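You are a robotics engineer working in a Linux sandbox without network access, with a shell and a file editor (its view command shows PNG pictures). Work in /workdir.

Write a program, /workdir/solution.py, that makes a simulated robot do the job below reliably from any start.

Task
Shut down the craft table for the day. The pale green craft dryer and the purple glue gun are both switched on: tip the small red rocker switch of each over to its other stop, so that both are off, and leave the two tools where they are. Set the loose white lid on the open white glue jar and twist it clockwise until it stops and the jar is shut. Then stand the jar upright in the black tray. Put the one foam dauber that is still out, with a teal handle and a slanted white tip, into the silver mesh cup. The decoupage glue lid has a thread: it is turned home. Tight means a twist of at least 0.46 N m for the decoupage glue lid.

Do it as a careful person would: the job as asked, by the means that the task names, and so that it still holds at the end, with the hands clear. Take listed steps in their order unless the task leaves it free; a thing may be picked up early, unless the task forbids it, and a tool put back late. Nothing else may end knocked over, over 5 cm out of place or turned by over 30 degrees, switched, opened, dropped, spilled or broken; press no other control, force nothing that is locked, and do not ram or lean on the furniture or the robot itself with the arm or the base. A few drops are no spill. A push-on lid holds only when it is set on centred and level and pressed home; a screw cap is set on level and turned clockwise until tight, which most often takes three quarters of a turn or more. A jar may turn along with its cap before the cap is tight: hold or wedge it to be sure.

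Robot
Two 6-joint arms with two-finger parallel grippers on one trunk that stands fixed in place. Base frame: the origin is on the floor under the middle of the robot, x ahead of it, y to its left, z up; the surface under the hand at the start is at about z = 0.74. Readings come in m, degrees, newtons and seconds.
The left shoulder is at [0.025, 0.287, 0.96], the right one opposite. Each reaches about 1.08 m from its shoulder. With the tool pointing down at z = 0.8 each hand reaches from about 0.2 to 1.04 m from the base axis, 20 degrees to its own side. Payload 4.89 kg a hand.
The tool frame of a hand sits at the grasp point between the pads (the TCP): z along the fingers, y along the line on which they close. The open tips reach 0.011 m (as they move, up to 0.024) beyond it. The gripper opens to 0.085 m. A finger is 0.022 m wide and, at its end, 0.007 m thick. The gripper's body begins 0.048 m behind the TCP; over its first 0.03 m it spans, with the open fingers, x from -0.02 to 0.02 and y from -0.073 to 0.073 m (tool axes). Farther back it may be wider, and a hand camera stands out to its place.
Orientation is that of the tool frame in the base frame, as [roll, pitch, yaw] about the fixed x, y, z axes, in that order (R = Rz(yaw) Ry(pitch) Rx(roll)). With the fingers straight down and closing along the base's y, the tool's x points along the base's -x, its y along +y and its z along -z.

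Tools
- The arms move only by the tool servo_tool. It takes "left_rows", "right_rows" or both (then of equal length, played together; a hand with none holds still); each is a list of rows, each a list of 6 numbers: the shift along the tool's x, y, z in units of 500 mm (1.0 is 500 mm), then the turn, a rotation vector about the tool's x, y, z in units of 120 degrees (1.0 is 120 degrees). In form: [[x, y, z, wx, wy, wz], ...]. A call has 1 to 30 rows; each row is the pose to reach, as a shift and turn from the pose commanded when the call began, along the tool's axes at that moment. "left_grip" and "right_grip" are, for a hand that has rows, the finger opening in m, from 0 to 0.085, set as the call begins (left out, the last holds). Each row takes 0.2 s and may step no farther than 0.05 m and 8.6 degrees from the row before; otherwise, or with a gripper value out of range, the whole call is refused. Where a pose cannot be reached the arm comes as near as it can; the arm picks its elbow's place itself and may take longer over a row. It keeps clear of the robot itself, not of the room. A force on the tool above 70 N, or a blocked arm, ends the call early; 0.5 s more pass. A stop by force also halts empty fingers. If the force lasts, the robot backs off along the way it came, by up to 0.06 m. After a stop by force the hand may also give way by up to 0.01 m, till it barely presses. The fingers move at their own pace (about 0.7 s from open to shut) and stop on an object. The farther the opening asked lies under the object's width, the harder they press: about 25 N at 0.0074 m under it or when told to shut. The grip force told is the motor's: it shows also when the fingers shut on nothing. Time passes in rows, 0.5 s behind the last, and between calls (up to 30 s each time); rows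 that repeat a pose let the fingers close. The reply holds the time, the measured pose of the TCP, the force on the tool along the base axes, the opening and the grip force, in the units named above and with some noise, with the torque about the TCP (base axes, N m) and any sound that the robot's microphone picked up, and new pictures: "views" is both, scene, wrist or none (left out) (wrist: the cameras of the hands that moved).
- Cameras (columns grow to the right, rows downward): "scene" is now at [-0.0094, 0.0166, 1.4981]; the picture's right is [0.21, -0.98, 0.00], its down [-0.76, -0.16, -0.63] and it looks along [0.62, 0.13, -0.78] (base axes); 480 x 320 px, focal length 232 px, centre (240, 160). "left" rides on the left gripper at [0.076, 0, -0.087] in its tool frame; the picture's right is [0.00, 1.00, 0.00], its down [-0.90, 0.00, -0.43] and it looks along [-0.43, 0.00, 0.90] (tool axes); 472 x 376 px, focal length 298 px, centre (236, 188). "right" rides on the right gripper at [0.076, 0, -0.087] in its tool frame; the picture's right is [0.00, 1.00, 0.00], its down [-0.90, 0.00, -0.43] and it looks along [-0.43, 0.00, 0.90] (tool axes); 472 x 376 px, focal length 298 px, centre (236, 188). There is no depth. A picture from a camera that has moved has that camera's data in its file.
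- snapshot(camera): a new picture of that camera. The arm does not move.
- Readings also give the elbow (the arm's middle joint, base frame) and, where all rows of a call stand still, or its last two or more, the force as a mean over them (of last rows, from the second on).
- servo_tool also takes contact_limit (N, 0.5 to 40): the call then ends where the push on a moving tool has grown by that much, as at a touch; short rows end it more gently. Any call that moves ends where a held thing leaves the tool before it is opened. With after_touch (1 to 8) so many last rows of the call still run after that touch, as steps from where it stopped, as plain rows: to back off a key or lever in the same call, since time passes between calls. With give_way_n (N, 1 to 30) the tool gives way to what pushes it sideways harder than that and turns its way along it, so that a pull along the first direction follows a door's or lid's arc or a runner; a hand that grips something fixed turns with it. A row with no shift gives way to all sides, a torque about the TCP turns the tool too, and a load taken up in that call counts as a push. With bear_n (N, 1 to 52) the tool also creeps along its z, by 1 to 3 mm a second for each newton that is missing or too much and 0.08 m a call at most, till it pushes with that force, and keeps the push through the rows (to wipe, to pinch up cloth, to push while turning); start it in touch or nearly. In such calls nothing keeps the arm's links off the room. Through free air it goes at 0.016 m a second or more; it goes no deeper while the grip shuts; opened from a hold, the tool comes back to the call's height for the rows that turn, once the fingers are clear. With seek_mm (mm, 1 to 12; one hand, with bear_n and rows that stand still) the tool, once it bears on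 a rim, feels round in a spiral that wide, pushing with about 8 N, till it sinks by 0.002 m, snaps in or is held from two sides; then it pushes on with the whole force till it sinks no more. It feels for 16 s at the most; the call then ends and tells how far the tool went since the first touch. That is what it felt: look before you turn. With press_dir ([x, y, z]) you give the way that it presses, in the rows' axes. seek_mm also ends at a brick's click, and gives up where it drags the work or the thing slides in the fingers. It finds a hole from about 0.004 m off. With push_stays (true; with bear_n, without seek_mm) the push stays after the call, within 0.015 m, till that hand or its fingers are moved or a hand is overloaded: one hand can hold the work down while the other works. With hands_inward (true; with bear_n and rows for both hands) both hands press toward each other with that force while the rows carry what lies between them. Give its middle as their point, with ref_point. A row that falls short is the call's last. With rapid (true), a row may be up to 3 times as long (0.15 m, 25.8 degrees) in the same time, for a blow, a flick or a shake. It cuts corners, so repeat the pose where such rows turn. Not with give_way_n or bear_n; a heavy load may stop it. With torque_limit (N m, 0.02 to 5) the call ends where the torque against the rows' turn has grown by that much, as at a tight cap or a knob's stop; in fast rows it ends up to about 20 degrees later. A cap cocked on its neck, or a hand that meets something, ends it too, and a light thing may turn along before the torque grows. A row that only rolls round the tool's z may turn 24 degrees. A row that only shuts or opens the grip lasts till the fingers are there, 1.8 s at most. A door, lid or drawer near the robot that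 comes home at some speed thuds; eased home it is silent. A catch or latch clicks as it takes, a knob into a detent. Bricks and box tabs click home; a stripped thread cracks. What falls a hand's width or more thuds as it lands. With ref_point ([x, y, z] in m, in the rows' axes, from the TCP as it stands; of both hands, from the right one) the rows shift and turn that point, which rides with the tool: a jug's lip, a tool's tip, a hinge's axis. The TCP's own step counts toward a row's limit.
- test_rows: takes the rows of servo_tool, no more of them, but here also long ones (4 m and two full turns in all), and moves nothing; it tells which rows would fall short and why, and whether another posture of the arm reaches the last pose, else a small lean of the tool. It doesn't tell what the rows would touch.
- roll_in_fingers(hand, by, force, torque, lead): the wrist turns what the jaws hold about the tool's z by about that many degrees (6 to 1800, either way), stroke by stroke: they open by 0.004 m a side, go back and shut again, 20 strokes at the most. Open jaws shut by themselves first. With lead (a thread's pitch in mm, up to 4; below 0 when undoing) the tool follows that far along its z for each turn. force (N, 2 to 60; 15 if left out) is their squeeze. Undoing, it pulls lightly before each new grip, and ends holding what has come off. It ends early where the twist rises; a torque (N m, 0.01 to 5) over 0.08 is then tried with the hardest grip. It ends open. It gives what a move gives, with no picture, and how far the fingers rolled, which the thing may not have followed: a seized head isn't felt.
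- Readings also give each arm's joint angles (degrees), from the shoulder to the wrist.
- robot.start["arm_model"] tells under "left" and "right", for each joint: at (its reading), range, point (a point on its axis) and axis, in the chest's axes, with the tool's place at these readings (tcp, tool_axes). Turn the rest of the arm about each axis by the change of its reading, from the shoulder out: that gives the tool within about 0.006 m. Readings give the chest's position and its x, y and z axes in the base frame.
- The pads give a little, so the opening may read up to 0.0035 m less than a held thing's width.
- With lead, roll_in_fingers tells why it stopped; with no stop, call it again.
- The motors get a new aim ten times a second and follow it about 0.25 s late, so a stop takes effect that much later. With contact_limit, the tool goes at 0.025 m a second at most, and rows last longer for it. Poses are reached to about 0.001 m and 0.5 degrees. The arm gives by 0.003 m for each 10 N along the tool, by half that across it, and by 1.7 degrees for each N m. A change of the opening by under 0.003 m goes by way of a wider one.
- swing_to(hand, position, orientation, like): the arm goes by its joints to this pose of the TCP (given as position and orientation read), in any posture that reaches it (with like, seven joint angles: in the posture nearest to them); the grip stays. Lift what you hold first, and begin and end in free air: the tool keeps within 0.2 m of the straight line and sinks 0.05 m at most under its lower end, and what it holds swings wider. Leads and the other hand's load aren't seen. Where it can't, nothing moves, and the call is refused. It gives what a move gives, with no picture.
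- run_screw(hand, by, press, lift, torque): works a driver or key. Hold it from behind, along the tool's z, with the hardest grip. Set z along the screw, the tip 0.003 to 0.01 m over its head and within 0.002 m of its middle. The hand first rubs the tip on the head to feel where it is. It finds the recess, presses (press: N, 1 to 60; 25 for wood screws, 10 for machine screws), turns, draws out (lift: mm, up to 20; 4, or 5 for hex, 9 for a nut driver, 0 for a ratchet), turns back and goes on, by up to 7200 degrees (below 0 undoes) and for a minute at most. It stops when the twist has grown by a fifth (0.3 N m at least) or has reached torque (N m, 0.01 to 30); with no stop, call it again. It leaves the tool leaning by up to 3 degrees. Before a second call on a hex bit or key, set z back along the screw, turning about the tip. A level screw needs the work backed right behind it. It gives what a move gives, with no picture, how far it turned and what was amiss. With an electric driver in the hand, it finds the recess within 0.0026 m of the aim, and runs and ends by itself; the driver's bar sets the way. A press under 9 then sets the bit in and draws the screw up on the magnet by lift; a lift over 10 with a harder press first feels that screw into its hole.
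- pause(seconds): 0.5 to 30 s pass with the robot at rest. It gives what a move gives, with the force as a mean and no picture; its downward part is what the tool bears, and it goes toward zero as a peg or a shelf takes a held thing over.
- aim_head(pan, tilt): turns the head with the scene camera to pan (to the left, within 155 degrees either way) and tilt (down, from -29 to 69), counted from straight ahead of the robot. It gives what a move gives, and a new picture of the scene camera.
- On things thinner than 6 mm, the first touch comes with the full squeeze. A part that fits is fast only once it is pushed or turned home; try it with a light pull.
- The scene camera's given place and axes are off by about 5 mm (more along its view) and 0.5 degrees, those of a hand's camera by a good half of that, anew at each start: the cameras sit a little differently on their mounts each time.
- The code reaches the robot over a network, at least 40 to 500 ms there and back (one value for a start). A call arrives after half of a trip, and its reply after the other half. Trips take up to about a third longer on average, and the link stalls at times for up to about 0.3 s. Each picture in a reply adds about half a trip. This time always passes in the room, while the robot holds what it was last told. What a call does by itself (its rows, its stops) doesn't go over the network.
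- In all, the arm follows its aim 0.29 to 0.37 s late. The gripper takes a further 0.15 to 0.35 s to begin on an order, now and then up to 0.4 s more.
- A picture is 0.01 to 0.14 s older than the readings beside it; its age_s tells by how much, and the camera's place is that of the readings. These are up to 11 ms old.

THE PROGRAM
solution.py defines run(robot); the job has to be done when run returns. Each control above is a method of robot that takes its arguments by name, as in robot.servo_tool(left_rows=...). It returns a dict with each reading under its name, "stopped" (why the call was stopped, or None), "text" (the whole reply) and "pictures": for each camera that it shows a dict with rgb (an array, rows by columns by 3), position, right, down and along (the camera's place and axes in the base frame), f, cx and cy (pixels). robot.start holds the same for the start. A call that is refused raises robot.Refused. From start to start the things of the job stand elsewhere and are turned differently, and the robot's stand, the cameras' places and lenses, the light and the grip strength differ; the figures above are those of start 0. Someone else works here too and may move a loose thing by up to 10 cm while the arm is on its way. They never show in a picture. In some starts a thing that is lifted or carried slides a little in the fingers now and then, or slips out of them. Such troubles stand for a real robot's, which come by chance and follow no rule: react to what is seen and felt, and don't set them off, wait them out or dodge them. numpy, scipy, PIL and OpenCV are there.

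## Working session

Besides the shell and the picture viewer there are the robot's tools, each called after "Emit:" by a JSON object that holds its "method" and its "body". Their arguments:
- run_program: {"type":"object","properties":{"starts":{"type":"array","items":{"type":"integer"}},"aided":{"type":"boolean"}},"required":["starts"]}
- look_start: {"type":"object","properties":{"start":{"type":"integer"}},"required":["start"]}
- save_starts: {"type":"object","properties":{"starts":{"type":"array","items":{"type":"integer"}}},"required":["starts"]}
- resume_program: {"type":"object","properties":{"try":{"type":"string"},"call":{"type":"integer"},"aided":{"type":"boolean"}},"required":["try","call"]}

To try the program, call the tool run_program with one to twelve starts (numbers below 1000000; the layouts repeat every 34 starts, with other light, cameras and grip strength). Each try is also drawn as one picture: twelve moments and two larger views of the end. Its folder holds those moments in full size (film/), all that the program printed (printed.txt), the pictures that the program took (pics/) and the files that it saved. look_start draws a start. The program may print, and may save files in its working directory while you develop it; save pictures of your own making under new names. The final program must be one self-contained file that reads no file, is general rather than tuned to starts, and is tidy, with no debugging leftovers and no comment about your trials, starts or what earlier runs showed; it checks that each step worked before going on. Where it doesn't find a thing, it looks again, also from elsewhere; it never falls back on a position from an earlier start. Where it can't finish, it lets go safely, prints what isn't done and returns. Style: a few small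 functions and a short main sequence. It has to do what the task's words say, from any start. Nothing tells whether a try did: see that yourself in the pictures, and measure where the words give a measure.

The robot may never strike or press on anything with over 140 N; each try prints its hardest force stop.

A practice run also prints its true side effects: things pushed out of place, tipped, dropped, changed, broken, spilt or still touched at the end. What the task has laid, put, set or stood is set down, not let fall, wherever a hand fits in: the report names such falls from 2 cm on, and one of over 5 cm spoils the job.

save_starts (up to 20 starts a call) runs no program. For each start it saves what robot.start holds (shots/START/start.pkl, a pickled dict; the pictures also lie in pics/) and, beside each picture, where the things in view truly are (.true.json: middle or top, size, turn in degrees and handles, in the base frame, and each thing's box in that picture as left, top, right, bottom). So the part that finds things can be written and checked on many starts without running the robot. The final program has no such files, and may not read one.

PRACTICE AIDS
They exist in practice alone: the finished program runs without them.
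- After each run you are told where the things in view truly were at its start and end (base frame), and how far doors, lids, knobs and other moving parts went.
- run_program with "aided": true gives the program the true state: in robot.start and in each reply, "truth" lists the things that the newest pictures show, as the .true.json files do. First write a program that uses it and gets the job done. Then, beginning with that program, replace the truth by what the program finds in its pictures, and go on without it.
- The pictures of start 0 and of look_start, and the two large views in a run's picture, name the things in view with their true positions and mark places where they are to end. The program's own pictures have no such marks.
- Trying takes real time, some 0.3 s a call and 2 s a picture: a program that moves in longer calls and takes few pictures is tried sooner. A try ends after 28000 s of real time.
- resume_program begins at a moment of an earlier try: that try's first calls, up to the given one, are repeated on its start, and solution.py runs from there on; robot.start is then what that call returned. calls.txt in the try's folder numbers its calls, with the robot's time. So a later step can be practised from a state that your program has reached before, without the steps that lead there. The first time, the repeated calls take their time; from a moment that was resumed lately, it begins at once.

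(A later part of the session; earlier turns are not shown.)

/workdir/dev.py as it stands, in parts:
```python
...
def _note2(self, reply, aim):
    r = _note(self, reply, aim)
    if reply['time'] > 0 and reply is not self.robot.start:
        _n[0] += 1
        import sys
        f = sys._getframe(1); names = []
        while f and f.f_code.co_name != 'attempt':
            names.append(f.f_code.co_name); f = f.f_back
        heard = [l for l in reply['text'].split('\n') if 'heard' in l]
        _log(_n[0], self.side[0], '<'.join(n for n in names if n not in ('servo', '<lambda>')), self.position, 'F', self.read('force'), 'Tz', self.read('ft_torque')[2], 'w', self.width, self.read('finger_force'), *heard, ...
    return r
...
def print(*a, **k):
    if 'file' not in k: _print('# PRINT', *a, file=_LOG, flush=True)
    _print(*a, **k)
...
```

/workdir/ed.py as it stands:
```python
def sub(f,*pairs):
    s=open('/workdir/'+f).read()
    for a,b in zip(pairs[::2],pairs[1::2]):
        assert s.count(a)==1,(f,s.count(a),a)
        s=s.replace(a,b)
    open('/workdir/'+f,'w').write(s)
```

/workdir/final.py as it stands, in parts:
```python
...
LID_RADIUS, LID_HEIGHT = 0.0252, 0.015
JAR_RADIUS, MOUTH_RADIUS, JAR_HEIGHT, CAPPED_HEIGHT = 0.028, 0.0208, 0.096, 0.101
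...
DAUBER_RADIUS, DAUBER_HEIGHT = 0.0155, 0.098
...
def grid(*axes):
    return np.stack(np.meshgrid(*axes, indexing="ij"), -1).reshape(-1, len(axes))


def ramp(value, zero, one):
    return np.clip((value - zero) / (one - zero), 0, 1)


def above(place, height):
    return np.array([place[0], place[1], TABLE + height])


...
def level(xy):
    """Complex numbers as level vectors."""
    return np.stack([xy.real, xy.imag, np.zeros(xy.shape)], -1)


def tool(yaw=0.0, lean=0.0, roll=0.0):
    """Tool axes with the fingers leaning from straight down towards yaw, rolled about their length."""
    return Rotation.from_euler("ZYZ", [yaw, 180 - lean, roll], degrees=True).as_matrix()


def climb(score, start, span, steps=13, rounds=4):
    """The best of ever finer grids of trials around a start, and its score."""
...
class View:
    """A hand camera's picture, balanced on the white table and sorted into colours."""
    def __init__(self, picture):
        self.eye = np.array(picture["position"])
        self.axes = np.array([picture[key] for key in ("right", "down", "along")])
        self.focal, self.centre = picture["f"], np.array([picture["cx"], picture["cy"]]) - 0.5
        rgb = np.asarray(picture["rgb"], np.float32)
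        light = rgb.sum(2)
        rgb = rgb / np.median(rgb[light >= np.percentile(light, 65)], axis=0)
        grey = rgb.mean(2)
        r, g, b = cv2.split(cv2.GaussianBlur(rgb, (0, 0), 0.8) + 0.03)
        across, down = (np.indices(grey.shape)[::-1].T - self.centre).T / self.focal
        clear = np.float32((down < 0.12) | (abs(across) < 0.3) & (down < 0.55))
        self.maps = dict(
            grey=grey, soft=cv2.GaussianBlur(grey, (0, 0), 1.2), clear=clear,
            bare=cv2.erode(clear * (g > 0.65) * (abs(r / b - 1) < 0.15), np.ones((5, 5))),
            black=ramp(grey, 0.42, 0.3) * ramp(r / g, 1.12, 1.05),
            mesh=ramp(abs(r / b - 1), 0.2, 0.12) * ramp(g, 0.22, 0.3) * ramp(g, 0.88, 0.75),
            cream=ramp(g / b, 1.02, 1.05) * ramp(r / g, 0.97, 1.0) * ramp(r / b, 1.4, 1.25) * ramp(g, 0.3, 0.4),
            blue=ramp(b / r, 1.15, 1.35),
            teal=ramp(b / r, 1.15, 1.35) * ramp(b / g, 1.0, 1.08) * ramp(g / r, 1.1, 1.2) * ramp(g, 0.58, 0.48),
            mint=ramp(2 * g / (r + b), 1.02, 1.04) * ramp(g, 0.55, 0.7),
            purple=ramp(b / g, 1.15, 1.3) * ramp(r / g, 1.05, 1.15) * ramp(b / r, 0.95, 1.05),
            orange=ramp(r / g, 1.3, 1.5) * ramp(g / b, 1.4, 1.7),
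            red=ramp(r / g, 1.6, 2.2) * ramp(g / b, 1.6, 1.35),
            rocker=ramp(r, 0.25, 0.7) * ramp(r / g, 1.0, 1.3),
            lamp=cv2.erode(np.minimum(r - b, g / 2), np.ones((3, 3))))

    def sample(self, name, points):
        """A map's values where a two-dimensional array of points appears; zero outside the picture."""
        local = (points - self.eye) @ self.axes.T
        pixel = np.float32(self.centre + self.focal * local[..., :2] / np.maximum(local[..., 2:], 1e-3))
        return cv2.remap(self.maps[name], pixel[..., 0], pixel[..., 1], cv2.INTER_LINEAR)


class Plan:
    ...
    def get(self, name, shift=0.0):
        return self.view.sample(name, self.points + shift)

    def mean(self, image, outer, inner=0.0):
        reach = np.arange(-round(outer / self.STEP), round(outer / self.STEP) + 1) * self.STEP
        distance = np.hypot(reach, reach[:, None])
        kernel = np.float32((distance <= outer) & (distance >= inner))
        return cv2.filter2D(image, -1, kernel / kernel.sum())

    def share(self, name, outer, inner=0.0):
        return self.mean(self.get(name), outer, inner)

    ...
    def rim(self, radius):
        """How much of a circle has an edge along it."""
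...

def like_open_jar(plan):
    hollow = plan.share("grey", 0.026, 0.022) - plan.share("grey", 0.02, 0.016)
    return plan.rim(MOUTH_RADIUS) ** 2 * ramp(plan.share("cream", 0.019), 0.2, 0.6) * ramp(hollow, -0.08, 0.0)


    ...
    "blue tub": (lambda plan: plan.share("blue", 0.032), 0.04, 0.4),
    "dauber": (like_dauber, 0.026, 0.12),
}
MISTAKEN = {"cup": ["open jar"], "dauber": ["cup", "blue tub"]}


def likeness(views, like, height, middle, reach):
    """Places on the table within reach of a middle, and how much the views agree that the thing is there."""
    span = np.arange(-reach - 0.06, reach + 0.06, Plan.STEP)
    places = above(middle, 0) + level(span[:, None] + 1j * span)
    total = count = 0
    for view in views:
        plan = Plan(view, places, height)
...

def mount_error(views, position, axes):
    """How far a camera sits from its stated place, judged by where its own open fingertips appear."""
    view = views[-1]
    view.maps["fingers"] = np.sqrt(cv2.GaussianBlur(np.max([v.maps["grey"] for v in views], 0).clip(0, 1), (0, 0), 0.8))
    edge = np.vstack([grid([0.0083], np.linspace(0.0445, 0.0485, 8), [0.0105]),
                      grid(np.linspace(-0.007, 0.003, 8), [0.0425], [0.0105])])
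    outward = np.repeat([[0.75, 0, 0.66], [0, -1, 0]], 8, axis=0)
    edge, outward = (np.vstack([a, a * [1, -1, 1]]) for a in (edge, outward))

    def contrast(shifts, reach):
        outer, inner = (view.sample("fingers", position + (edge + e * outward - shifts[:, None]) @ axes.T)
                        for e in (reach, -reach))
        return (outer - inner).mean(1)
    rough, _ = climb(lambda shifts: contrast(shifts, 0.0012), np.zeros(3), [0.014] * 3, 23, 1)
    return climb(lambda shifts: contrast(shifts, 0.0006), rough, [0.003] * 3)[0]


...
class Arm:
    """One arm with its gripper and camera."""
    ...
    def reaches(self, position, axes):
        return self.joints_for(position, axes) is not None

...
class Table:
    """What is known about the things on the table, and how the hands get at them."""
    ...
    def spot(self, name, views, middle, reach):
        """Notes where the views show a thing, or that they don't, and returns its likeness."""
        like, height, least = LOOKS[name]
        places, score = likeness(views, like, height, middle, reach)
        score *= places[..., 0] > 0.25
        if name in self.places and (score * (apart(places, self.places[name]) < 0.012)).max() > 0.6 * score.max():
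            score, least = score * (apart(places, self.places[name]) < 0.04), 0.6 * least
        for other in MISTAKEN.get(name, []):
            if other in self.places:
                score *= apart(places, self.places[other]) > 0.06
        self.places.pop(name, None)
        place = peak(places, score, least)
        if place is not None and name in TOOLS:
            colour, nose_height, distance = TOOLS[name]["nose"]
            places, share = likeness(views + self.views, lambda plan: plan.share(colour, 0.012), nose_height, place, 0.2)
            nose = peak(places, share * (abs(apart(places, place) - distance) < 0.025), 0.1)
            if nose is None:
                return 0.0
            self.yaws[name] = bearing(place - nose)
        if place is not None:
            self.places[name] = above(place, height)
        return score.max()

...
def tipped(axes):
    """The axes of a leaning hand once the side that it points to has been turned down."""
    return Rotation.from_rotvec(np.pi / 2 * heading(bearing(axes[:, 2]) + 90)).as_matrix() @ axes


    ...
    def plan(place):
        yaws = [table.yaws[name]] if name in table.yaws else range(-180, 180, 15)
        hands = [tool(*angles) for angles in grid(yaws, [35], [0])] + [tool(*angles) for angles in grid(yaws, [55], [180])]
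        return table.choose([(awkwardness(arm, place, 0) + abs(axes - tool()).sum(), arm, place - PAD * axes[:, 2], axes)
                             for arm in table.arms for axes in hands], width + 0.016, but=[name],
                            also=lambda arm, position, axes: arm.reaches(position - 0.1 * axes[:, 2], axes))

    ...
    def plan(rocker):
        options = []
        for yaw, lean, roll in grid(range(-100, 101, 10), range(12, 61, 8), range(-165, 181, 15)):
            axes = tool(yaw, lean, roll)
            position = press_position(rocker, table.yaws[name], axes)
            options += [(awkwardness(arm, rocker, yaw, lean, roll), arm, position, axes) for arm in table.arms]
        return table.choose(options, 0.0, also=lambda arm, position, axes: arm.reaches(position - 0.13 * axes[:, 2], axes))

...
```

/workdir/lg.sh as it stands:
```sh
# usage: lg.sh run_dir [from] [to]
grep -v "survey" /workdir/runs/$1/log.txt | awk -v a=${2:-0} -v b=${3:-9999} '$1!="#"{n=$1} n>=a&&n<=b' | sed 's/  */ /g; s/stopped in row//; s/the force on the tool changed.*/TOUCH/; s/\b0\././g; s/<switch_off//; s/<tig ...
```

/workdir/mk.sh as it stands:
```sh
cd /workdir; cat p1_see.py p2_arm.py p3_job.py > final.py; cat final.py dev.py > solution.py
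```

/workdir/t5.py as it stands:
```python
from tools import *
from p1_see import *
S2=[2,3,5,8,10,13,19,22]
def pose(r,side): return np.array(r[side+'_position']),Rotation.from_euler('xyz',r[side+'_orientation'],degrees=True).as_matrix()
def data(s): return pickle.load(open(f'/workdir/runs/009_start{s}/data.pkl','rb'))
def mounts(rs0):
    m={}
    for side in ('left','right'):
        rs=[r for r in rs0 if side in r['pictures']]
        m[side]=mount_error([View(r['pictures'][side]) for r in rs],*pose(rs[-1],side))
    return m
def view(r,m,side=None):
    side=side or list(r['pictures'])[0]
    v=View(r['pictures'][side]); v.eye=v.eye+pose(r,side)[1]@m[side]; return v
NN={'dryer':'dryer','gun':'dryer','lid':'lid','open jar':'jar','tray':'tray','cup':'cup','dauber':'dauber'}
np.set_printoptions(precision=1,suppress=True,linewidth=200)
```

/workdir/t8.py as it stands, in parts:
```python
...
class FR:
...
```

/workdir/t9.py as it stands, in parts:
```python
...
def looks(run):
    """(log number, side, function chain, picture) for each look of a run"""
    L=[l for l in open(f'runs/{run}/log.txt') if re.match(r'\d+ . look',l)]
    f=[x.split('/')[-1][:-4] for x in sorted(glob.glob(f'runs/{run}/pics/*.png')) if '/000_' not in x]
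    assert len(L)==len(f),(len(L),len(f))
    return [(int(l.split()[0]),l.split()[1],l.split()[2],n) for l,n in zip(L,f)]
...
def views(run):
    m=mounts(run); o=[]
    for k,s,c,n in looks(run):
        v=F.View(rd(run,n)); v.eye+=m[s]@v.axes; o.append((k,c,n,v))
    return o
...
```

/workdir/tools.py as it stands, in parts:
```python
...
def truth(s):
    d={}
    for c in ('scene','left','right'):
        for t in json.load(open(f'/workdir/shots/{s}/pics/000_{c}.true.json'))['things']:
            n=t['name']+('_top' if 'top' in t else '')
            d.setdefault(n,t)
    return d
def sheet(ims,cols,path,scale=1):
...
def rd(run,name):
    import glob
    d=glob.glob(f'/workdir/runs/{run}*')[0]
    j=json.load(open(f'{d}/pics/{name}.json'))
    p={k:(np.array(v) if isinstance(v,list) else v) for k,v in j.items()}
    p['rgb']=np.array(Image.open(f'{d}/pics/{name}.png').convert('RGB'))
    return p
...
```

```bash
cd /workdir
for r in 015_start2 015_start5; do echo == $r; sh lg.sh $r 0 130 150 | grep -v "# spot" | head -62; done
```

```text
== 015_start2
# choose left [.6045 .0332 .766 ] yaw/lean/roll -30 35 0 cpu .1
35 l move<travel<approach<stand_up<safe<run<<module><_run_code<_run_module_as_main [.5544 .0639 .9689] F [-.6 . .3] Tz .02 w .0853 .0 
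36 l move<travel<approach<stand_up<safe<run<<module><_run_code<_run_module_as_main [.5553 .0616 .8486] F [ .8 -.2 -.8] Tz .03 w .0853 .0 
37 l look<_look2<approach<stand_up<safe<run<<module><_run_code<_run_module_as_main [.5554 .0617 .8488] F [ .7 .2 -.7] Tz .01 w .0853 .0 
# choose left [ .5848 -.0601 .7715] yaw/lean/roll -150 55 -180 cpu .0
38 l move<settle<quarter_turn<stand_up<safe<run<<module><_run_code<_run_module_as_main [.6055 .0329 .7663] F [-.2 .3 .5] Tz .01 w .0662 .0 
39 l move<settle<quarter_turn<stand_up<safe<run<<module><_run_code<_run_module_as_main [.6056 .033 .7665] F [ .6 .3 -.3] Tz .05 w .0662 .0 
40 l move<settle<quarter_turn<stand_up<safe<run<<module><_run_code<_run_module_as_main [.6048 .0329 .7666] F [ .2 -.5 -.4] Tz .02 w .0662 .0 
41 l grip<take<quarter_turn<stand_up<safe<run<<module><_run_code<_run_module_as_main [.6048 .0329 .7668] F [.7 . 2.9] Tz .02 w .0505 42.2 
42 l move<travel<quarter_turn<stand_up<safe<run<<module><_run_code<_run_module_as_main [.6052 .0328 .9008] F [. .5 .4] Tz .04 w .0505 42.9 
43 l move<travel<quarter_turn<stand_up<safe<run<<module><_run_code<_run_module_as_main [ .5849 -.0609 .9003] F [.2 .7 .5] Tz -.02 w .0505 42.6 
44 l move<travel<quarter_turn<stand_up<safe<run<<module><_run_code<_run_module_as_main [ .5855 -.0595 .801 ] F [.2 .7 . ] Tz .0 w .0505 42.5 
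45 l move<quarter_turn<stand_up<safe<run<<module><_run_code<_run_module_as_main [ .5852 -.0597 .7714] F [ .4 -.5 1.5] Tz .0 w .0505 42.7  10 (left han
46 l grip<quarter_turn<stand_up<safe<run<<module><_run_code<_run_module_as_main [ .5852 -.0597 .7714] F [.1 .2 .4] Tz -.01 w .0664 .1 
47 l move<settle<quarter_turn<stand_up<safe<run<<module><_run_code<_run_module_as_main [ .5563 -.0772 .7737] F [.2 .5 .4] Tz -.03 w .0664 .0 
48 l grip<take<quarter_turn<stand_up<safe<run<<module><_run_code<_run_module_as_main [ .5563 -.0767 .7742] F [ . -.8 .4] Tz -.01 w .05 42.3 
49 l move<travel<quarter_turn<stand_up<safe<run<<module><_run_code<_run_module_as_main [ .5555 -.077 .9005] F [-.3 -1.1 -.6] Tz -.01 w .05 42.0 
50 l move<travel<quarter_turn<stand_up<safe<run<<module><_run_code<_run_module_as_main [ .5847 -.0599 .9006] F [-.7 -.4 -.3] Tz .03 w .0497 41.5 
51 l move<travel<quarter_turn<stand_up<safe<run<<module><_run_code<_run_module_as_main [ .5851 -.0599 .7928] F [.8 .1 .6] Tz .0 w .0497 42.1 
52 l move<quarter_turn<stand_up<safe<run<<module><_run_code<_run_module_as_main [ .5843 -.0601 .7652] F [-.7 .4 1. ] Tz -.02 w .0497 41.7  10 (left ha
53 l grip<quarter_turn<stand_up<safe<run<<module><_run_code<_run_module_as_main [ .5843 -.0601 .7652] F [ .1 -.3 .9] Tz .01 w .0665 .1 
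54 l move<stand_up<safe<run<<module><_run_code<_run_module_as_main [ .6556 -.0193 .8231] F [-.2 -.2 .1] Tz .02 w .0665 .1 
# PRINT decoupage glue lid {'centre': [.61, .03, .747], 'tilt': 0}
# choose left [.6045 .0332 .766 ] yaw/lean/roll -30 35 0 cpu .1
89 l move<travel<approach<stand_up<safe<run<<module><_run_code<_run_module_as_main [.5543 .0616 .9676] F [-.2 .6 .4] Tz -.01 w .0852 .1 
90 l move<travel<approach<stand_up<safe<run<<module><_run_code<_run_module_as_main [.5547 .0637 .8478] F [ .1 -.3 1.4] Tz -.02 w .0852 .0 
91 l look<_look2<approach<stand_up<safe<run<<module><_run_code<_run_module_as_main [.5547 .0637 .8479] F [ . .4 -.8] Tz .04 w .0852 .1 
# choose left [.6001 .0665 .7715] yaw/lean/roll 180 55 180 cpu .0
92 l move<settle<quarter_turn<stand_up<safe<run<<module><_run_code<_run_module_as_main [.6044 .0327 .7654] F [ .1 -.1 .7] Tz -.02 w .0667 .0 
93 l grip<take<quarter_turn<stand_up<safe<run<<module><_run_code<_run_module_as_main [.6042 .0328 .7659] F [ .1 -.6 1. ] Tz .02 w .0001 30.5 
# PRINT SETBACK stand_up ('upturned lid',) the fingers did not get hold of it
# PRINT decoupage glue lid {'centre': [.61, .03, .747], 'tilt': 0}
# PRINT SETBACK set_lid () the lid is not to be seen
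# PRINT SETBACK tighten_lid () the capped jar is not to be seen
# PRINT SETBACK knock () the capped jar is not to be seen
# PRINT decoupage glue jar {'centre': [.472, .013, .788], 'tilt': 0}
# PRINT chisel foam dauber {'centre': [.603, -.146, .76], 'tilt': 0}
# choose left [.478 .0137 .7743] yaw/lean/roll -173 55 -180 cpu .0
== 015_start5
# choose right [ .6037 -.07 .766 ] yaw/lean/roll 0 35 0 cpu .1
33 r move<travel<approach<stand_up<safe<run<<module><_run_code<_run_module_as_main [ .5453 -.0743 .9693] F [.3 .1 .2] Tz .01 w .0851 .0 
34 r move<travel<approach<stand_up<safe<run<<module><_run_code<_run_module_as_main [ .5473 -.0698 .8463] F [-.7 -.1 -.1] Tz .01 w .0851 .0 
35 r look<_look2<approach<stand_up<safe<run<<module><_run_code<_run_module_as_main [ .5474 -.0698 .8464] F [-.1 .7 .7] Tz -.01 w .0851 .0 
# choose right [ .5187 -.0693 .7715] yaw/lean/roll 180 55 180 cpu .0
36 r move<settle<quarter_turn<stand_up<safe<run<<module><_run_code<_run_module_as_main [ .6046 -.0692 .7659] F [ .4 -.1 .5] Tz .03 w .066 .1 
37 r move<settle<quarter_turn<stand_up<safe<run<<module><_run_code<_run_module_as_main [ .6038 -.0691 .7658] F [-.4 .3 -.3] Tz .02 w .0666 .0 
38 r grip<take<quarter_turn<stand_up<safe<run<<module><_run_code<_run_module_as_main [ .6039 -.0691 .7659] F [-.1 -.3 .1] Tz .02 w .0508 37.7 
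39 r move<travel<quarter_turn<stand_up<safe<run<<module><_run_code<_run_module_as_main [ .6043 -.0698 .9003] F [-.7 .2 -.5] Tz .02 w .0508 38.1 
40 r move<travel<quarter_turn<stand_up<safe<run<<module><_run_code<_run_module_as_main [ .5186 -.0698 .9008] F [ .2 -.9 -.3] Tz -.01 w .0508 38.1 
41 r move<travel<quarter_turn<stand_up<safe<run<<module><_run_code<_run_module_as_main [ .5192 -.071 .8026] F [-1.1 1.5 -1.1] Tz .02 w .0508 37.7 
42 r move<quarter_turn<stand_up<safe<run<<module><_run_code<_run_module_as_main [ .5192 -.069 .7712] F [ .4 -.9 1.5] Tz -.03 w .0508 37.7  10 (right h
43 r grip<quarter_turn<stand_up<safe<run<<module><_run_code<_run_module_as_main [ .5192 -.069 .7712] F [-.5 .4 -.6] Tz .02 w .0668 .1 
44 r move<settle<quarter_turn<stand_up<safe<run<<module><_run_code<_run_module_as_main [ .4852 -.0695 .7729] F [-.2 .7 .6] Tz .0 w .0668 .1 
45 r move<settle<quarter_turn<stand_up<safe<run<<module><_run_code<_run_module_as_main [ .4852 -.0695 .7732] F [ .2 -.4 .2] Tz -.02 w .0668 .1 
46 r move<settle<quarter_turn<stand_up<safe<run<<module><_run_code<_run_module_as_main [ .4852 -.0696 .7742] F [-.4 -.4 .7] Tz .01 w .0668 .0 
47 r grip<take<quarter_turn<stand_up<safe<run<<module><_run_code<_run_module_as_main [ .4852 -.0696 .7742] F [-.1 .5 .4] Tz -.01 w .0507 37.7 
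48 r move<travel<quarter_turn<stand_up<safe<run<<module><_run_code<_run_module_as_main [ .4842 -.0686 .8999] F [1.2 .2 .4] Tz -.01 w .0507 37.5 
49 r move<travel<quarter_turn<stand_up<safe<run<<module><_run_code<_run_module_as_main [ .5181 -.0694 .9004] F [-.4 .4 -.4] Tz -.02 w .0507 37.3 
50 r move<travel<quarter_turn<stand_up<safe<run<<module><_run_code<_run_module_as_main [ .5197 -.0708 .7933] F [-.3 .6 .6] Tz .01 w .0507 37.7 
51 r move<quarter_turn<stand_up<safe<run<<module><_run_code<_run_module_as_main [ .5178 -.0679 .7632] F [ .5 -1.1 .9] Tz -.02 w .0507 37.8  10 (right 
52 r grip<quarter_turn<stand_up<safe<run<<module><_run_code<_run_module_as_main [ .5178 -.0679 .7633] F [-.2 1.3 .2] Tz -.01 w .0667 .1 
53 r move<stand_up<safe<run<<module><_run_code<_run_module_as_main [ .6 -.0689 .8205] F [ .5 -.2 .8] Tz -.01 w .0667 .2 
# PRINT SETBACK stand_up ('upturned lid',) the right arm fell short
# PRINT decoupage glue lid {'centre': [.508, -.068, .747], 'tilt': 180}
# choose right [ .517 -.068 .7633] yaw/lean/roll 180 55 180 cpu .1
92 r move<travel<approach<stand_up<safe<run<<module><_run_code<_run_module_as_main [ .6023 -.0679 .971 ] F [ .7 -.2 .9] Tz -.02 w .0852 .0 
93 r move<travel<approach<stand_up<safe<run<<module><_run_code<_run_module_as_main [ .5984 -.0674 .8192] F [ .4 -.6 .4] Tz .02 w .0852 .1 
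94 r look<_look2<approach<stand_up<safe<run<<module><_run_code<_run_module_as_main [ .5985 -.0674 .8193] F [-1. .9 .1] Tz .0 w .0852 .0 
# choose right [ .586 -.1291 .7742] yaw/lean/roll -30 35 0 cpu .0
95 r move<settle<quarter_turn<stand_up<safe<run<<module><_run_code<_run_module_as_main [ .5171 -.0688 .7638] F [-.5 .2 -.2] Tz .01 w .0665 .1 
96 r grip<take<quarter_turn<stand_up<safe<run<<module><_run_code<_run_module_as_main [ .5172 -.0687 .7638] F [ .2 .3 -.3] Tz .05 w .051 38.1 
97 r move<travel<quarter_turn<stand_up<safe<run<<module><_run_code<_run_module_as_main [ .5138 -.069 .9013] F [-.8 -.2 -1.1] Tz -.05 w .051 37.5 
98 r move<travel<quarter_turn<stand_up<safe<run<<module><_run_code<_run_module_as_main [ .5887 -.1299 .8997] F [-.3 .5 -.7] Tz .02 w .051 37.3 
99 r move<travel<quarter_turn<stand_up<safe<run<<module><_run_code<_run_module_as_main [ .588 -.1296 .8049] F [ .2 -.5 -.1] Tz .01 w .051 37.4 
100 r move<quarter_turn<stand_up<safe<run<<module><_run_code<_run_module_as_main [ .5853 -.1281 .7741] F [-.7 -1.7 -.8] Tz -.02 w .051 37.4  10 (right
101 r grip<quarter_turn<stand_up<safe<run<<module><_run_code<_run_module_as_main [ .5852 -.1281 .7741] F [.7 .5 .2] Tz .04 w .0666 .1 
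102 r move<settle<quarter_turn<stand_up<safe<run<<module><_run_code<_run_module_as_main [ .6147 -.1454 .7714] F [.4 .7 .4] Tz -.05 w .0666 .0 
103 r grip<take<quarter_turn<stand_up<safe<run<<module><_run_code<_run_module_as_main [ .6147 -.1453 .7711] F [ . -.2 .6] Tz .0 w .0508 37.2 
104 r move<travel<quarter_turn<stand_up<safe<run<<module><_run_code<_run_module_as_main [ .615 -.1452 .8996] F [-.3 -.4 .1] Tz -.02 w .0508 38.1 
105 r move<travel<quarter_turn<stand_up<safe<run<<module><_run_code<_run_module_as_main [ .5859 -.129 .8997] F [.6 .4 .1] Tz .02 w .0508 37.5 
106 r move<travel<quarter_turn<stand_up<safe<run<<module><_run_code<_run_module_as_main [ .5863 -.1299 .7941] F [ . -1. -.6] Tz .0 w .0508 38.2 
107 r move<quarter_turn<stand_up<safe<run<<module><_run_code<_run_module_as_main [ .5857 -.129 .7662] F [ .7 -.5 .1] Tz .0 w .0508 37.4  10 (right han
108 r grip<quarter_turn<stand_up<safe<run<<module><_run_code<_run_module_as_main [ .5857 -.129 .7662] F [ .2 .6 -.9] Tz -.01 w .0667 .1 
109 r move<stand_up<safe<run<<module><_run_code<_run_module_as_main [ .5349 -.101 .8475] F [-.1 .3 -.8] Tz -.01 w .0667 .1 
# PRINT decoupage glue lid {'centre': [.591, -.132, .747], 'tilt': 0}
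# choose right [ .59 -.1308 .7645] yaw/lean/roll 15 0 0 cpu .0
```

```bash
cd /workdir && sed -i "s/while f and f.f_code.co_name != 'attempt':/while f and f.f_code.co_name not in ('attempt', 'run', 'safe'):/; s/not in ('servo', '<lambda>')/not in ('servo', '<lambda>', '_look2')/" dev.py; for r in runs/015*; do sed -i 's/<safe<run<<module>[^ ]*//; s/<run<<module>[^ ]*//; s/<_look2//' $r/log.txt; done; grep -E "^(5[3-9]|6[01]) " runs/015_start5/log.txt | cut -c1-260; sh lg.sh 015_start5 200 400 150 | grep -v "# spot" | grep -A40 "jar {'centre': \[.479"; python3 -c "
from t9 import *
for r in ('015_start2','015_start5'): print([(k,n) for k,s,c,n in looks(r)][14:])
" | tr -d "'() " | sed 's/_left/l/g; s/_right/r/g' | cut -c1-1500
```

```text
53 r move<stand_up [ 0.6    -0.0689  0.8205] F [ 0.5 -0.2  0.8] Tz -0.01 w 0.0667 0.2 
54 r move<park<clear_hands<survey<stand_up [ 0.6643 -0.0677  0.864 ] F [ 0.3 -0.5  0.9] Tz 0.02 w 0.0664 0.1 
55 r move<park<clear_hands<survey<stand_up [ 0.6646 -0.0689  0.8655] F [ 0.1 -0.1 -0.6] Tz -0.02 w 0.0667 0.1 
56 r move<park<clear_hands<survey<stand_up [ 0.6653 -0.0692  0.8663] F [ 0.7 -0.4  0.4] Tz -0.01 w 0.0667 0.1 
57 r move<park<clear_hands<survey<stand_up [ 0.6655 -0.0693  0.8673] F [-0.7 -0.2  0.2] Tz -0.01 w 0.0667 0.0 
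58 r move<travel<park<clear_hands<survey [ 0.6259 -0.066   0.9703] F [-0.2 -0.6 -1.3] Tz 0.01 w 0.0667 0.1 
59 r move<travel<park<clear_hands<survey [ 0.361  -0.4212  1.1001] F [0.8 0.3 0. ] Tz -0.05 w 0.0852 0.0 
60 l move<travel<survey [0.3486 0.3283 1.0807] F [-0.4 -1.2 -0.4] Tz -0.01 w 0.0852 0.0 
61 l look<survey [0.3486 0.3282 1.0807] F [ 0.1  0.2 -0.1] Tz 0.0 w 0.0852 0.0 
# PRINT decoupage glue jar {'centre': [.479, -.131, .768], 'tilt': 90}
# PRINT chisel foam dauber {'centre': [.565, -.282, .756], 'tilt': 90}
# choose right [ .4757 -.1306 .777 ] yaw/lean/roll -8 35 0 cpu .0
273 r move<travel<approach<stand_up [ .4196 -.1206 .9697] F [ .6 .5 -.7] Tz .0 w .0851 .1 
274 r move<travel<approach<stand_up [ .4184 -.1218 .8592] F [-.2 .6 .2] Tz -.01 w .0851 .1 
275 r look<approach<stand_up [ .4184 -.1218 .8593] F [ .5 -.7 -.3] Tz -.02 w .0851 .1 
# choose right [ .522 -.0522 .7913] yaw/lean/roll -173 55 180 cpu .0
276 r move<settle<quarter_turn<stand_up [ .475 -.1295 .7783] F [ .3 . -.7] Tz -.01 w .0726 .1 
277 r move<settle<quarter_turn<stand_up [ .475 -.1303 .7774] F [-.9 -.2 . ] Tz -.03 w .0726 .2 
278 r grip<take<quarter_turn<stand_up [ .4749 -.1304 .7774] F [ .2 -.3 -.2] Tz -.02 w .0554 37.0 
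279 r move<travel<quarter_turn<stand_up [ .475 -.1303 .9016] F [-.1 .1 -1.7] Tz -.02 w .0554 37.3 
280 r move<travel<quarter_turn<stand_up [ .5211 -.0515 .8996] F [ .2 -.1 -2.3] Tz .05 w .0554 37.7 
281 r move<travel<quarter_turn<stand_up [ .523 -.0523 .8212] F [-.4 .8 -1.4] Tz .0 w .0554 37.4 
282 r move<quarter_turn<stand_up [ .5217 -.0527 .7921] F [ .5 -.2 . ] Tz -.02 w .0554 36.9  10 (right hand): TOUCH
283 r grip<quarter_turn<stand_up [ .5217 -.0526 .7921] F [ .2 -.3 -.7] Tz .02 w .0724 .1 
284 r move<stand_up [ .6027 -.0414 .85 ] F [.4 .5 . ] Tz -.01 w .0724 .1 
# PRINT decoupage glue jar {'centre': [.512, -.054, .788], 'tilt': 0}
# PRINT chisel foam dauber {'centre': [.565, -.282, .756], 'tilt': 90}
# PRINT SETBACK stand_up ('lying dauber',) no hand can get there
# PRINT decoupage glue jar {'centre': [.512, -.054, .788], 'tilt': 0}
# PRINT chisel foam dauber {'centre': [.565, -.282, .756], 'tilt': 90}
[37,047l,59,075l,61,078l,63,080l,65,082l,67,085l,69,087l,71,090l,75,094r,77,097r,79,099r,81,101r,83,104r,85,106r,87,108r,91,114l,97,121l,99,123l,101,125l,103,128l,105,130l,107,132l,109,134l,112,138r,114,140r,116,142r,118,144r,120,146r,122,149r,124,151r,128,156l,130,158l,132,160l,134,162l,136,164l,138,166l,140,169l,144,173r,146,175r,148,177r,150,179r,152,182r,154,184r,156,186r,159,190l,161,192l,163,194l,165,196l,167,198l,169,200l,171,202l,174,206r,176,208r,178,210r,180,212r,182,214r,184,216r,186,218r,189,223l,191,225l,193,227l,195,229l,197,231l,199,233l,201,235l,204,238r,206,241r,208,243r,210,245r,212,247r,214,249r,216,251r,219,255l,221,257l,223,259l,225,261l,227,263l,229,265l,231,267l,234,270r,236,272r,238,275r,240,277r,242,279r,244,281r,246,283r,251,289l,267,306l,269,308l,271,310l,273,312l,275,314l,277,316l,279,318l,282,321r,284,323r,286,325r,288,328r,290,330r,292,332r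,294,334r,298,339l,300,341l,302,343l,304,345l,306,347l,308,349l,310,351l,313,354r,315,356r,317,358r,319,360r,321,362r,323,364r,325,367r]
[35,045r,61,078l,63,080l,65,082l,67,085l,69,087l,71,090l,74,093l,78,098r,80,100r,82,102r,84,105r,86,107r,88,109r,90,112r,94,117r,113,139l,115,141l,117,143l,119,145l,121,148l,123,150l,125,152l,129,157r,131,159r,133,161r,135,163r,137,165r,139,168r,141,170r,146,176r,153,183r,162,193r,171,203r,174,206r,220,256r,233,270r,243,281l,245,283l,247,285l,249,287l,251,289l,253,291l,255,293l,258,296r,260,299r,262,301r,264,303r,266,305r,268,307r,270,309r,275,315r,288,328l,290,331l,292,333l,294,335l,296,337l,298,339l,300,341l,303,344r,305,346r,307,348r,309,350r,311,353r,313,355r,315,357r,318,361l,320,363l,322,365l,324,367l,326,369l,328,371l,330,373l,334,377r,336,379r,338,381r,340,383r,342,386r,344,388r,346,390r]
```

```bash
cd /workdir && python3 -c "
from t9 import *
a='015_start5';b='015_start2'
sheet([rd(r,n)['rgb'] for r,n in [(b,'082_left'),(b,'114_left'),(a,'117_right'),(a,'296_right'),(a,'299_right'),(a,'301_right'),(a,'303_right'),(a,'305_right'),(a,'315_right')]],3,'o.png')
"
```

```text
(no output)
```

View /workdir/o.png

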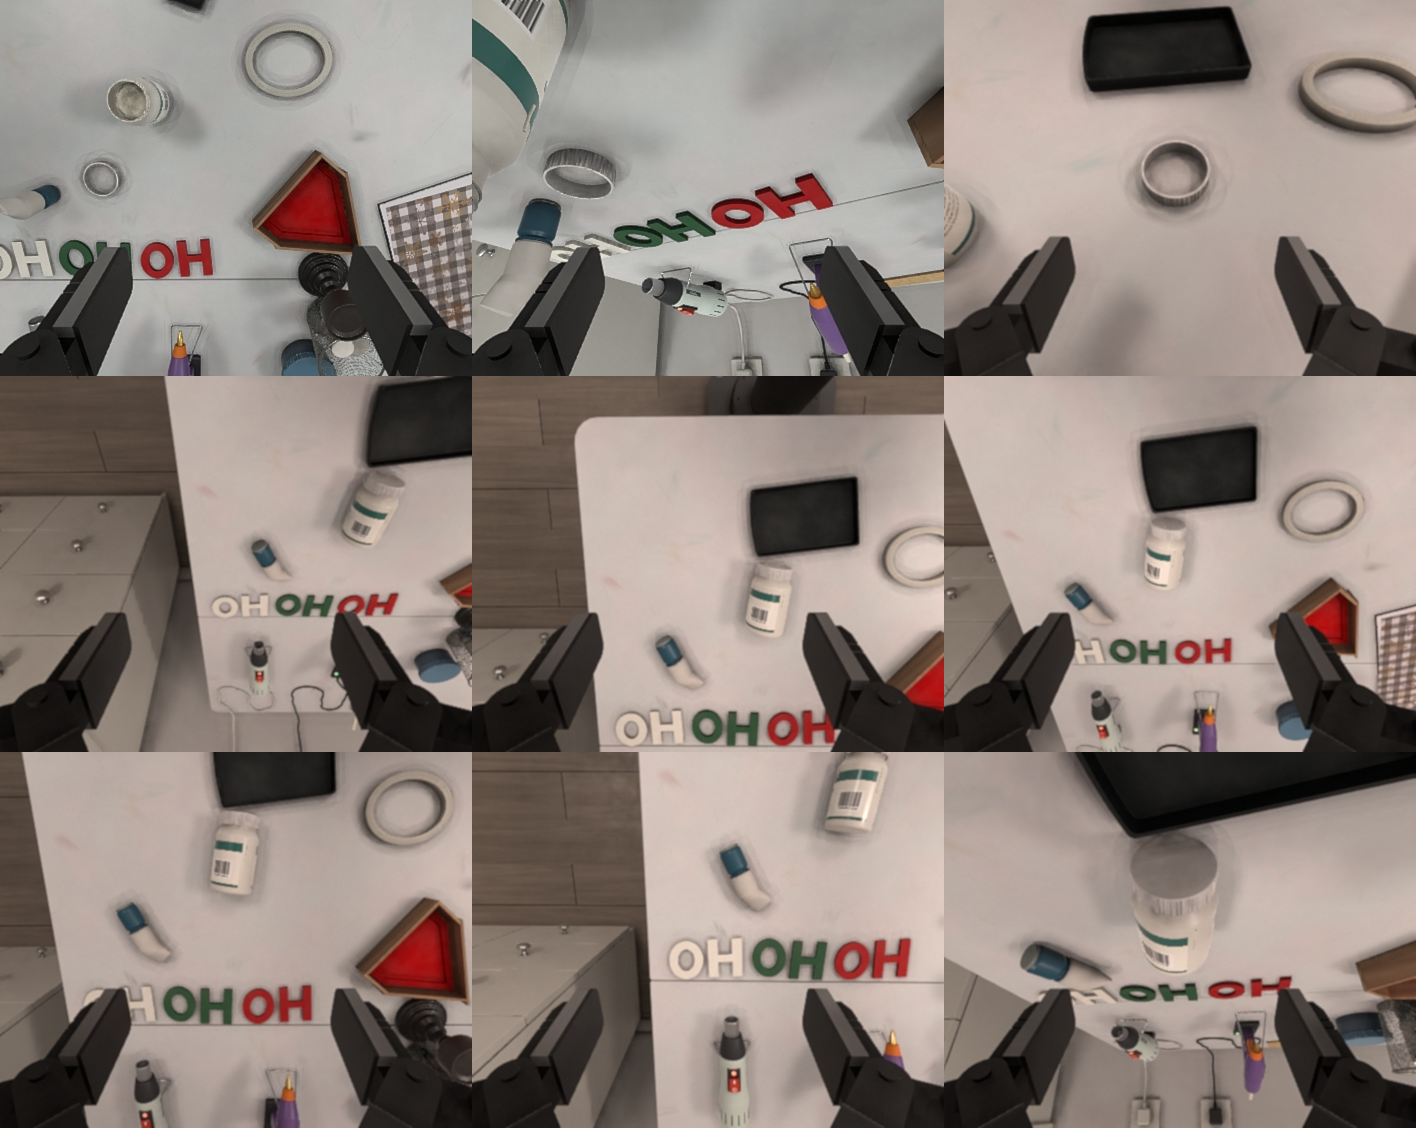

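```bash
cd /workdir && cat > t29.py <<'E'
from final import *
from t8 import FR
A=Arm(FR(0),'right'); print(A.model['range'].tolist())
for p in ([.4,-.1],[.5,-.1],[.6,-.1],[.7,-.1],[.5,-.3],[.65,-.3],[.5,.1]):
    s=''
    for yaw in range(-180,180,15):
        a=tool(yaw,35); r=[all(A.reaches(above(p,h),b) for h in (.025,.15)) for b in (a,tipped(a))]
        s+='.ab#'[r[0]+2*r[1]]
    print(p,s)
E
python3 t29.py
```

```text
[[-170.0, 170.0], [-95.0, 112.0], [0.0, 0.0], [2.0, 164.0], [-66.0, 273.0], [-170.0, 170.0], [-175.0, 175.0]]
[0.4, -0.1] ....a###################
[0.5, -0.1] ...#####################
[0.6, -0.1] ...#####################
[0.7, -0.1] ...########aaaaaa#######
[0.5, -0.3] ..aa###################.
[0.65, -0.3] ..#####################.
[0.5, 0.1] ....b#########aaa#######
```

```bash
cd /workdir && cat > t30.py <<'E'
from t9 import *
from final import *
a='015_start5'
ims=[]
for n in ['296_right','301_right','303_right','305_right','285_left']:
    p=rd(a,n); v=View(p); rgb=np.float32(p['rgb']); l=rgb.sum(2); rgb/=np.median(rgb[l>=np.percentile(l,65)],axis=0)
    r,g,b=cv2.split(cv2.GaussianBlur(rgb,(0,0),.8)+.03)
    for k,c in enumerate('rgb'): v.maps[c]=(r,g,b)[k]
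    span=np.arange(-.15,.15,.001); P=above([.52,-.2],.022)+level(span[:,None]+1j*span)
    r,g,b=(v.sample(c,P)+1e-3 for c in 'rgb')
    f=lambda x,lo,hi:np.uint8(255*ramp(x,lo,hi))
    ims+=[np.dstack([f(x,0,1.25) for x in (r,g,b)]),f(r/b,.9,1.2),f(v.sample('cream',P),0,1),f(2*g/(r+b),.95,1.4),f(v.sample('teal',P),0,1)]
sheet(ims,5,'o.png',.9)
E
python3 t30.py
```

```text
(no output)
```

View /workdir/o.png

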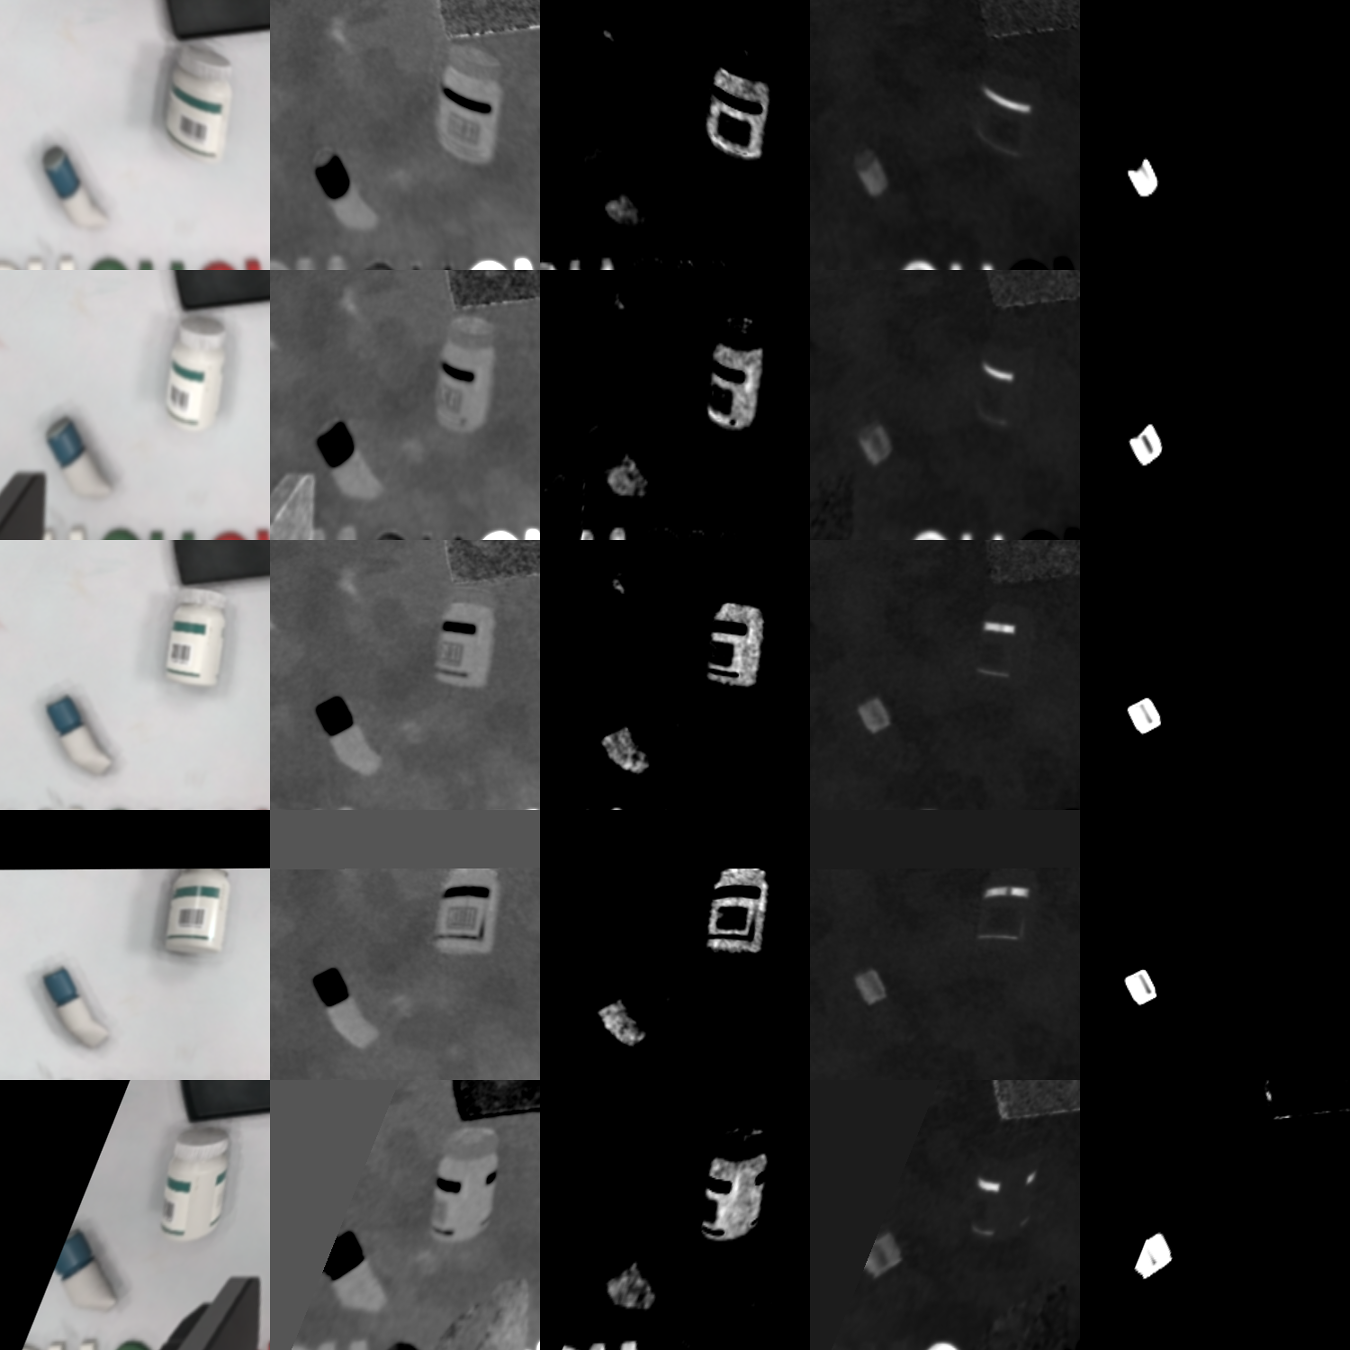

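```bash
cd /workdir && cat > e2.py <<'E'
from ed import sub
import re
sub('p1_see.py','''            blue=ramp(b / r, 1.15, 1.35),
            teal=ramp(b / r, 1.15, 1.35) * ramp(b / g, 1.0, 1.08) * ramp(g / r, 1.1, 1.2) * ramp(g, 0.58, 0.48),
''','''            warm=ramp(r / b, 1.02, 1.05) * ramp(r / b, 1.25, 1.15) * ramp(g, 0.4, 0.5),
            blue=ramp(b / r, 1.15, 1.35),
            teal=ramp(b / r, 1.15, 1.35) * ramp(b / g, 1.0, 1.08) * ramp(g / r, 1.1, 1.2) * ramp(g, 0.58, 0.48),
            green=ramp(g / r, 1.1, 1.3) * ramp(b / g, 1.05, 1.0),
''','''def like_open_jar''','''def like_upturned_lid(plan):
    floor = plan.share("grey", 0.01)
    hollow = floor - plan.share("grey", 0.022, 0.018)
    return plan.rim(LID_RADIUS - 0.001) ** 2 * ramp(hollow, 0.03, 0.1) * ramp(floor, 0.6, 0.75)


def like_lying_jar(plan):
    return plan.share("warm", 0.028) * ramp(plan.share("green", 0.03), 0.01, 0.06)


def like_lying_dauber(plan):
    return plan.share("teal", 0.014) * ramp(plan.share("warm", 0.045, 0.02), 0.02, 0.08)


def like_open_jar''','''    "dauber": (like_dauber, 0.026, 0.12),
}
MISTAKEN = {"cup": ["open jar"], "dauber": ["cup", "blue tub"]}
''','''    "dauber": (like_dauber, 0.026, 0.12),
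    "upturned lid": (like_upturned_lid, LID_HEIGHT, 0.4),
    "lying jar": (like_lying_jar, JAR_RADIUS, 0.4),
    "lying dauber": (like_lying_dauber, DAUBER_RADIUS, 0.7),
}
MISTAKEN = {"cup": ["open jar"], "dauber": ["cup", "blue tub"], "upturned lid": ["open jar", "cup"],
            "lying jar": ["open jar", "capped jar"], "lying dauber": ["cup", "blue tub"]}
# Patches (colour, from, to, half width) of a lying thing, counted from where it is held towards its foot.
LYING = {"lying jar": [("warm", -0.056, 0.045, 0.027), ("green", -0.02, -0.009, 0.02)],
         "lying dauber": [("teal", -0.015, 0.017, 0.015), ("warm", -0.05, -0.02, 0.015)]}
''','''def mount_error''','''def fit_lying(views, patches, middle):
    """Where a lying thing is to be held, and the bearing of its foot."""
    def match(trials):
        shift, spin, product = trials[:, :2] @ [[1], [1j]], np.exp(1j * np.radians(trials[:, 2:])), 1
        for colour, start, end, half in patches:
            patch = grid(np.linspace(start, end, 10), np.linspace(-half, half, 6)) @ [1, 1j]
            product *= np.sqrt(sum(view.sample(colour, middle + level(shift + spin * patch)).mean(1) for view in views))
        return product
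    (x, y, yaw), _ = climb(match, [0, 0, 0], [0.02, 0.02, 180], 21)
    return middle + [x, y, 0], yaw


def mount_error''')
sub('p2_arm.py','''        if place is not None:
            self.places[name] = above''','''        if place is not None and name in LYING:
            place, self.yaws[name] = fit_lying(views, LYING[name], above(place, height))
        if place is not None:
            self.places[name] = above''')
E
python3 e2.py; sh mk.sh; cat > t31.py <<'E'
from t9 import *
from final import *
from t8 import FR
def surveys(run):
    out=[];cur=[];last=None
    for k,c,n,v in views(run):
        s=n.split('_')[1]
        if 'look<survey' not in c: continue
        if s=='left' and last=='right': out.append(cur); cur=[]
        cur.append(v); last=s
    return out+[cur]
def test(run,idx,names):
    SV=surveys(run)
    for i in idx:
        T=Table(FR(0)); S=T.views=SV[i]; o=[]
        for n in ['open jar','capped jar','cup','blue tub']+names:
            s=T.spot(n,S,np.array([.7,0,0]),.55)
            if n in names or n=='capped jar': o.append(f"{n[:3]}{n[-3:]} {s:.2f}"+(f" {np.round(T.places[n][:2]*1000)} {T.yaws.get(n,0):.0f}" if n in T.places else ''))
        print(run,i,*o,sep=' | ',flush=True)
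NM=['lid','dauber','upturned lid','lying jar','lying dauber']
if __name__=='__main__':
    if sys.argv[1]=='a': test('015_start5',range(6),NM); test('015_start2',[0,1,2],NM)
    else:
        test('014_start10',[0,1,2,3],NM)
        for s in (1,4,6,7,8,9,19,22,37): test(f'014_start{s}',[0],NM)
E
(python3 t31.py a > a.txt 2>&1 & python3 t31.py b > b.txt 2>&1; wait); cat a.txt b.txt
```

```text
Still running in the background as job /tmp/bash_jobs.1000/da483589cea0 (pid 4622).
```

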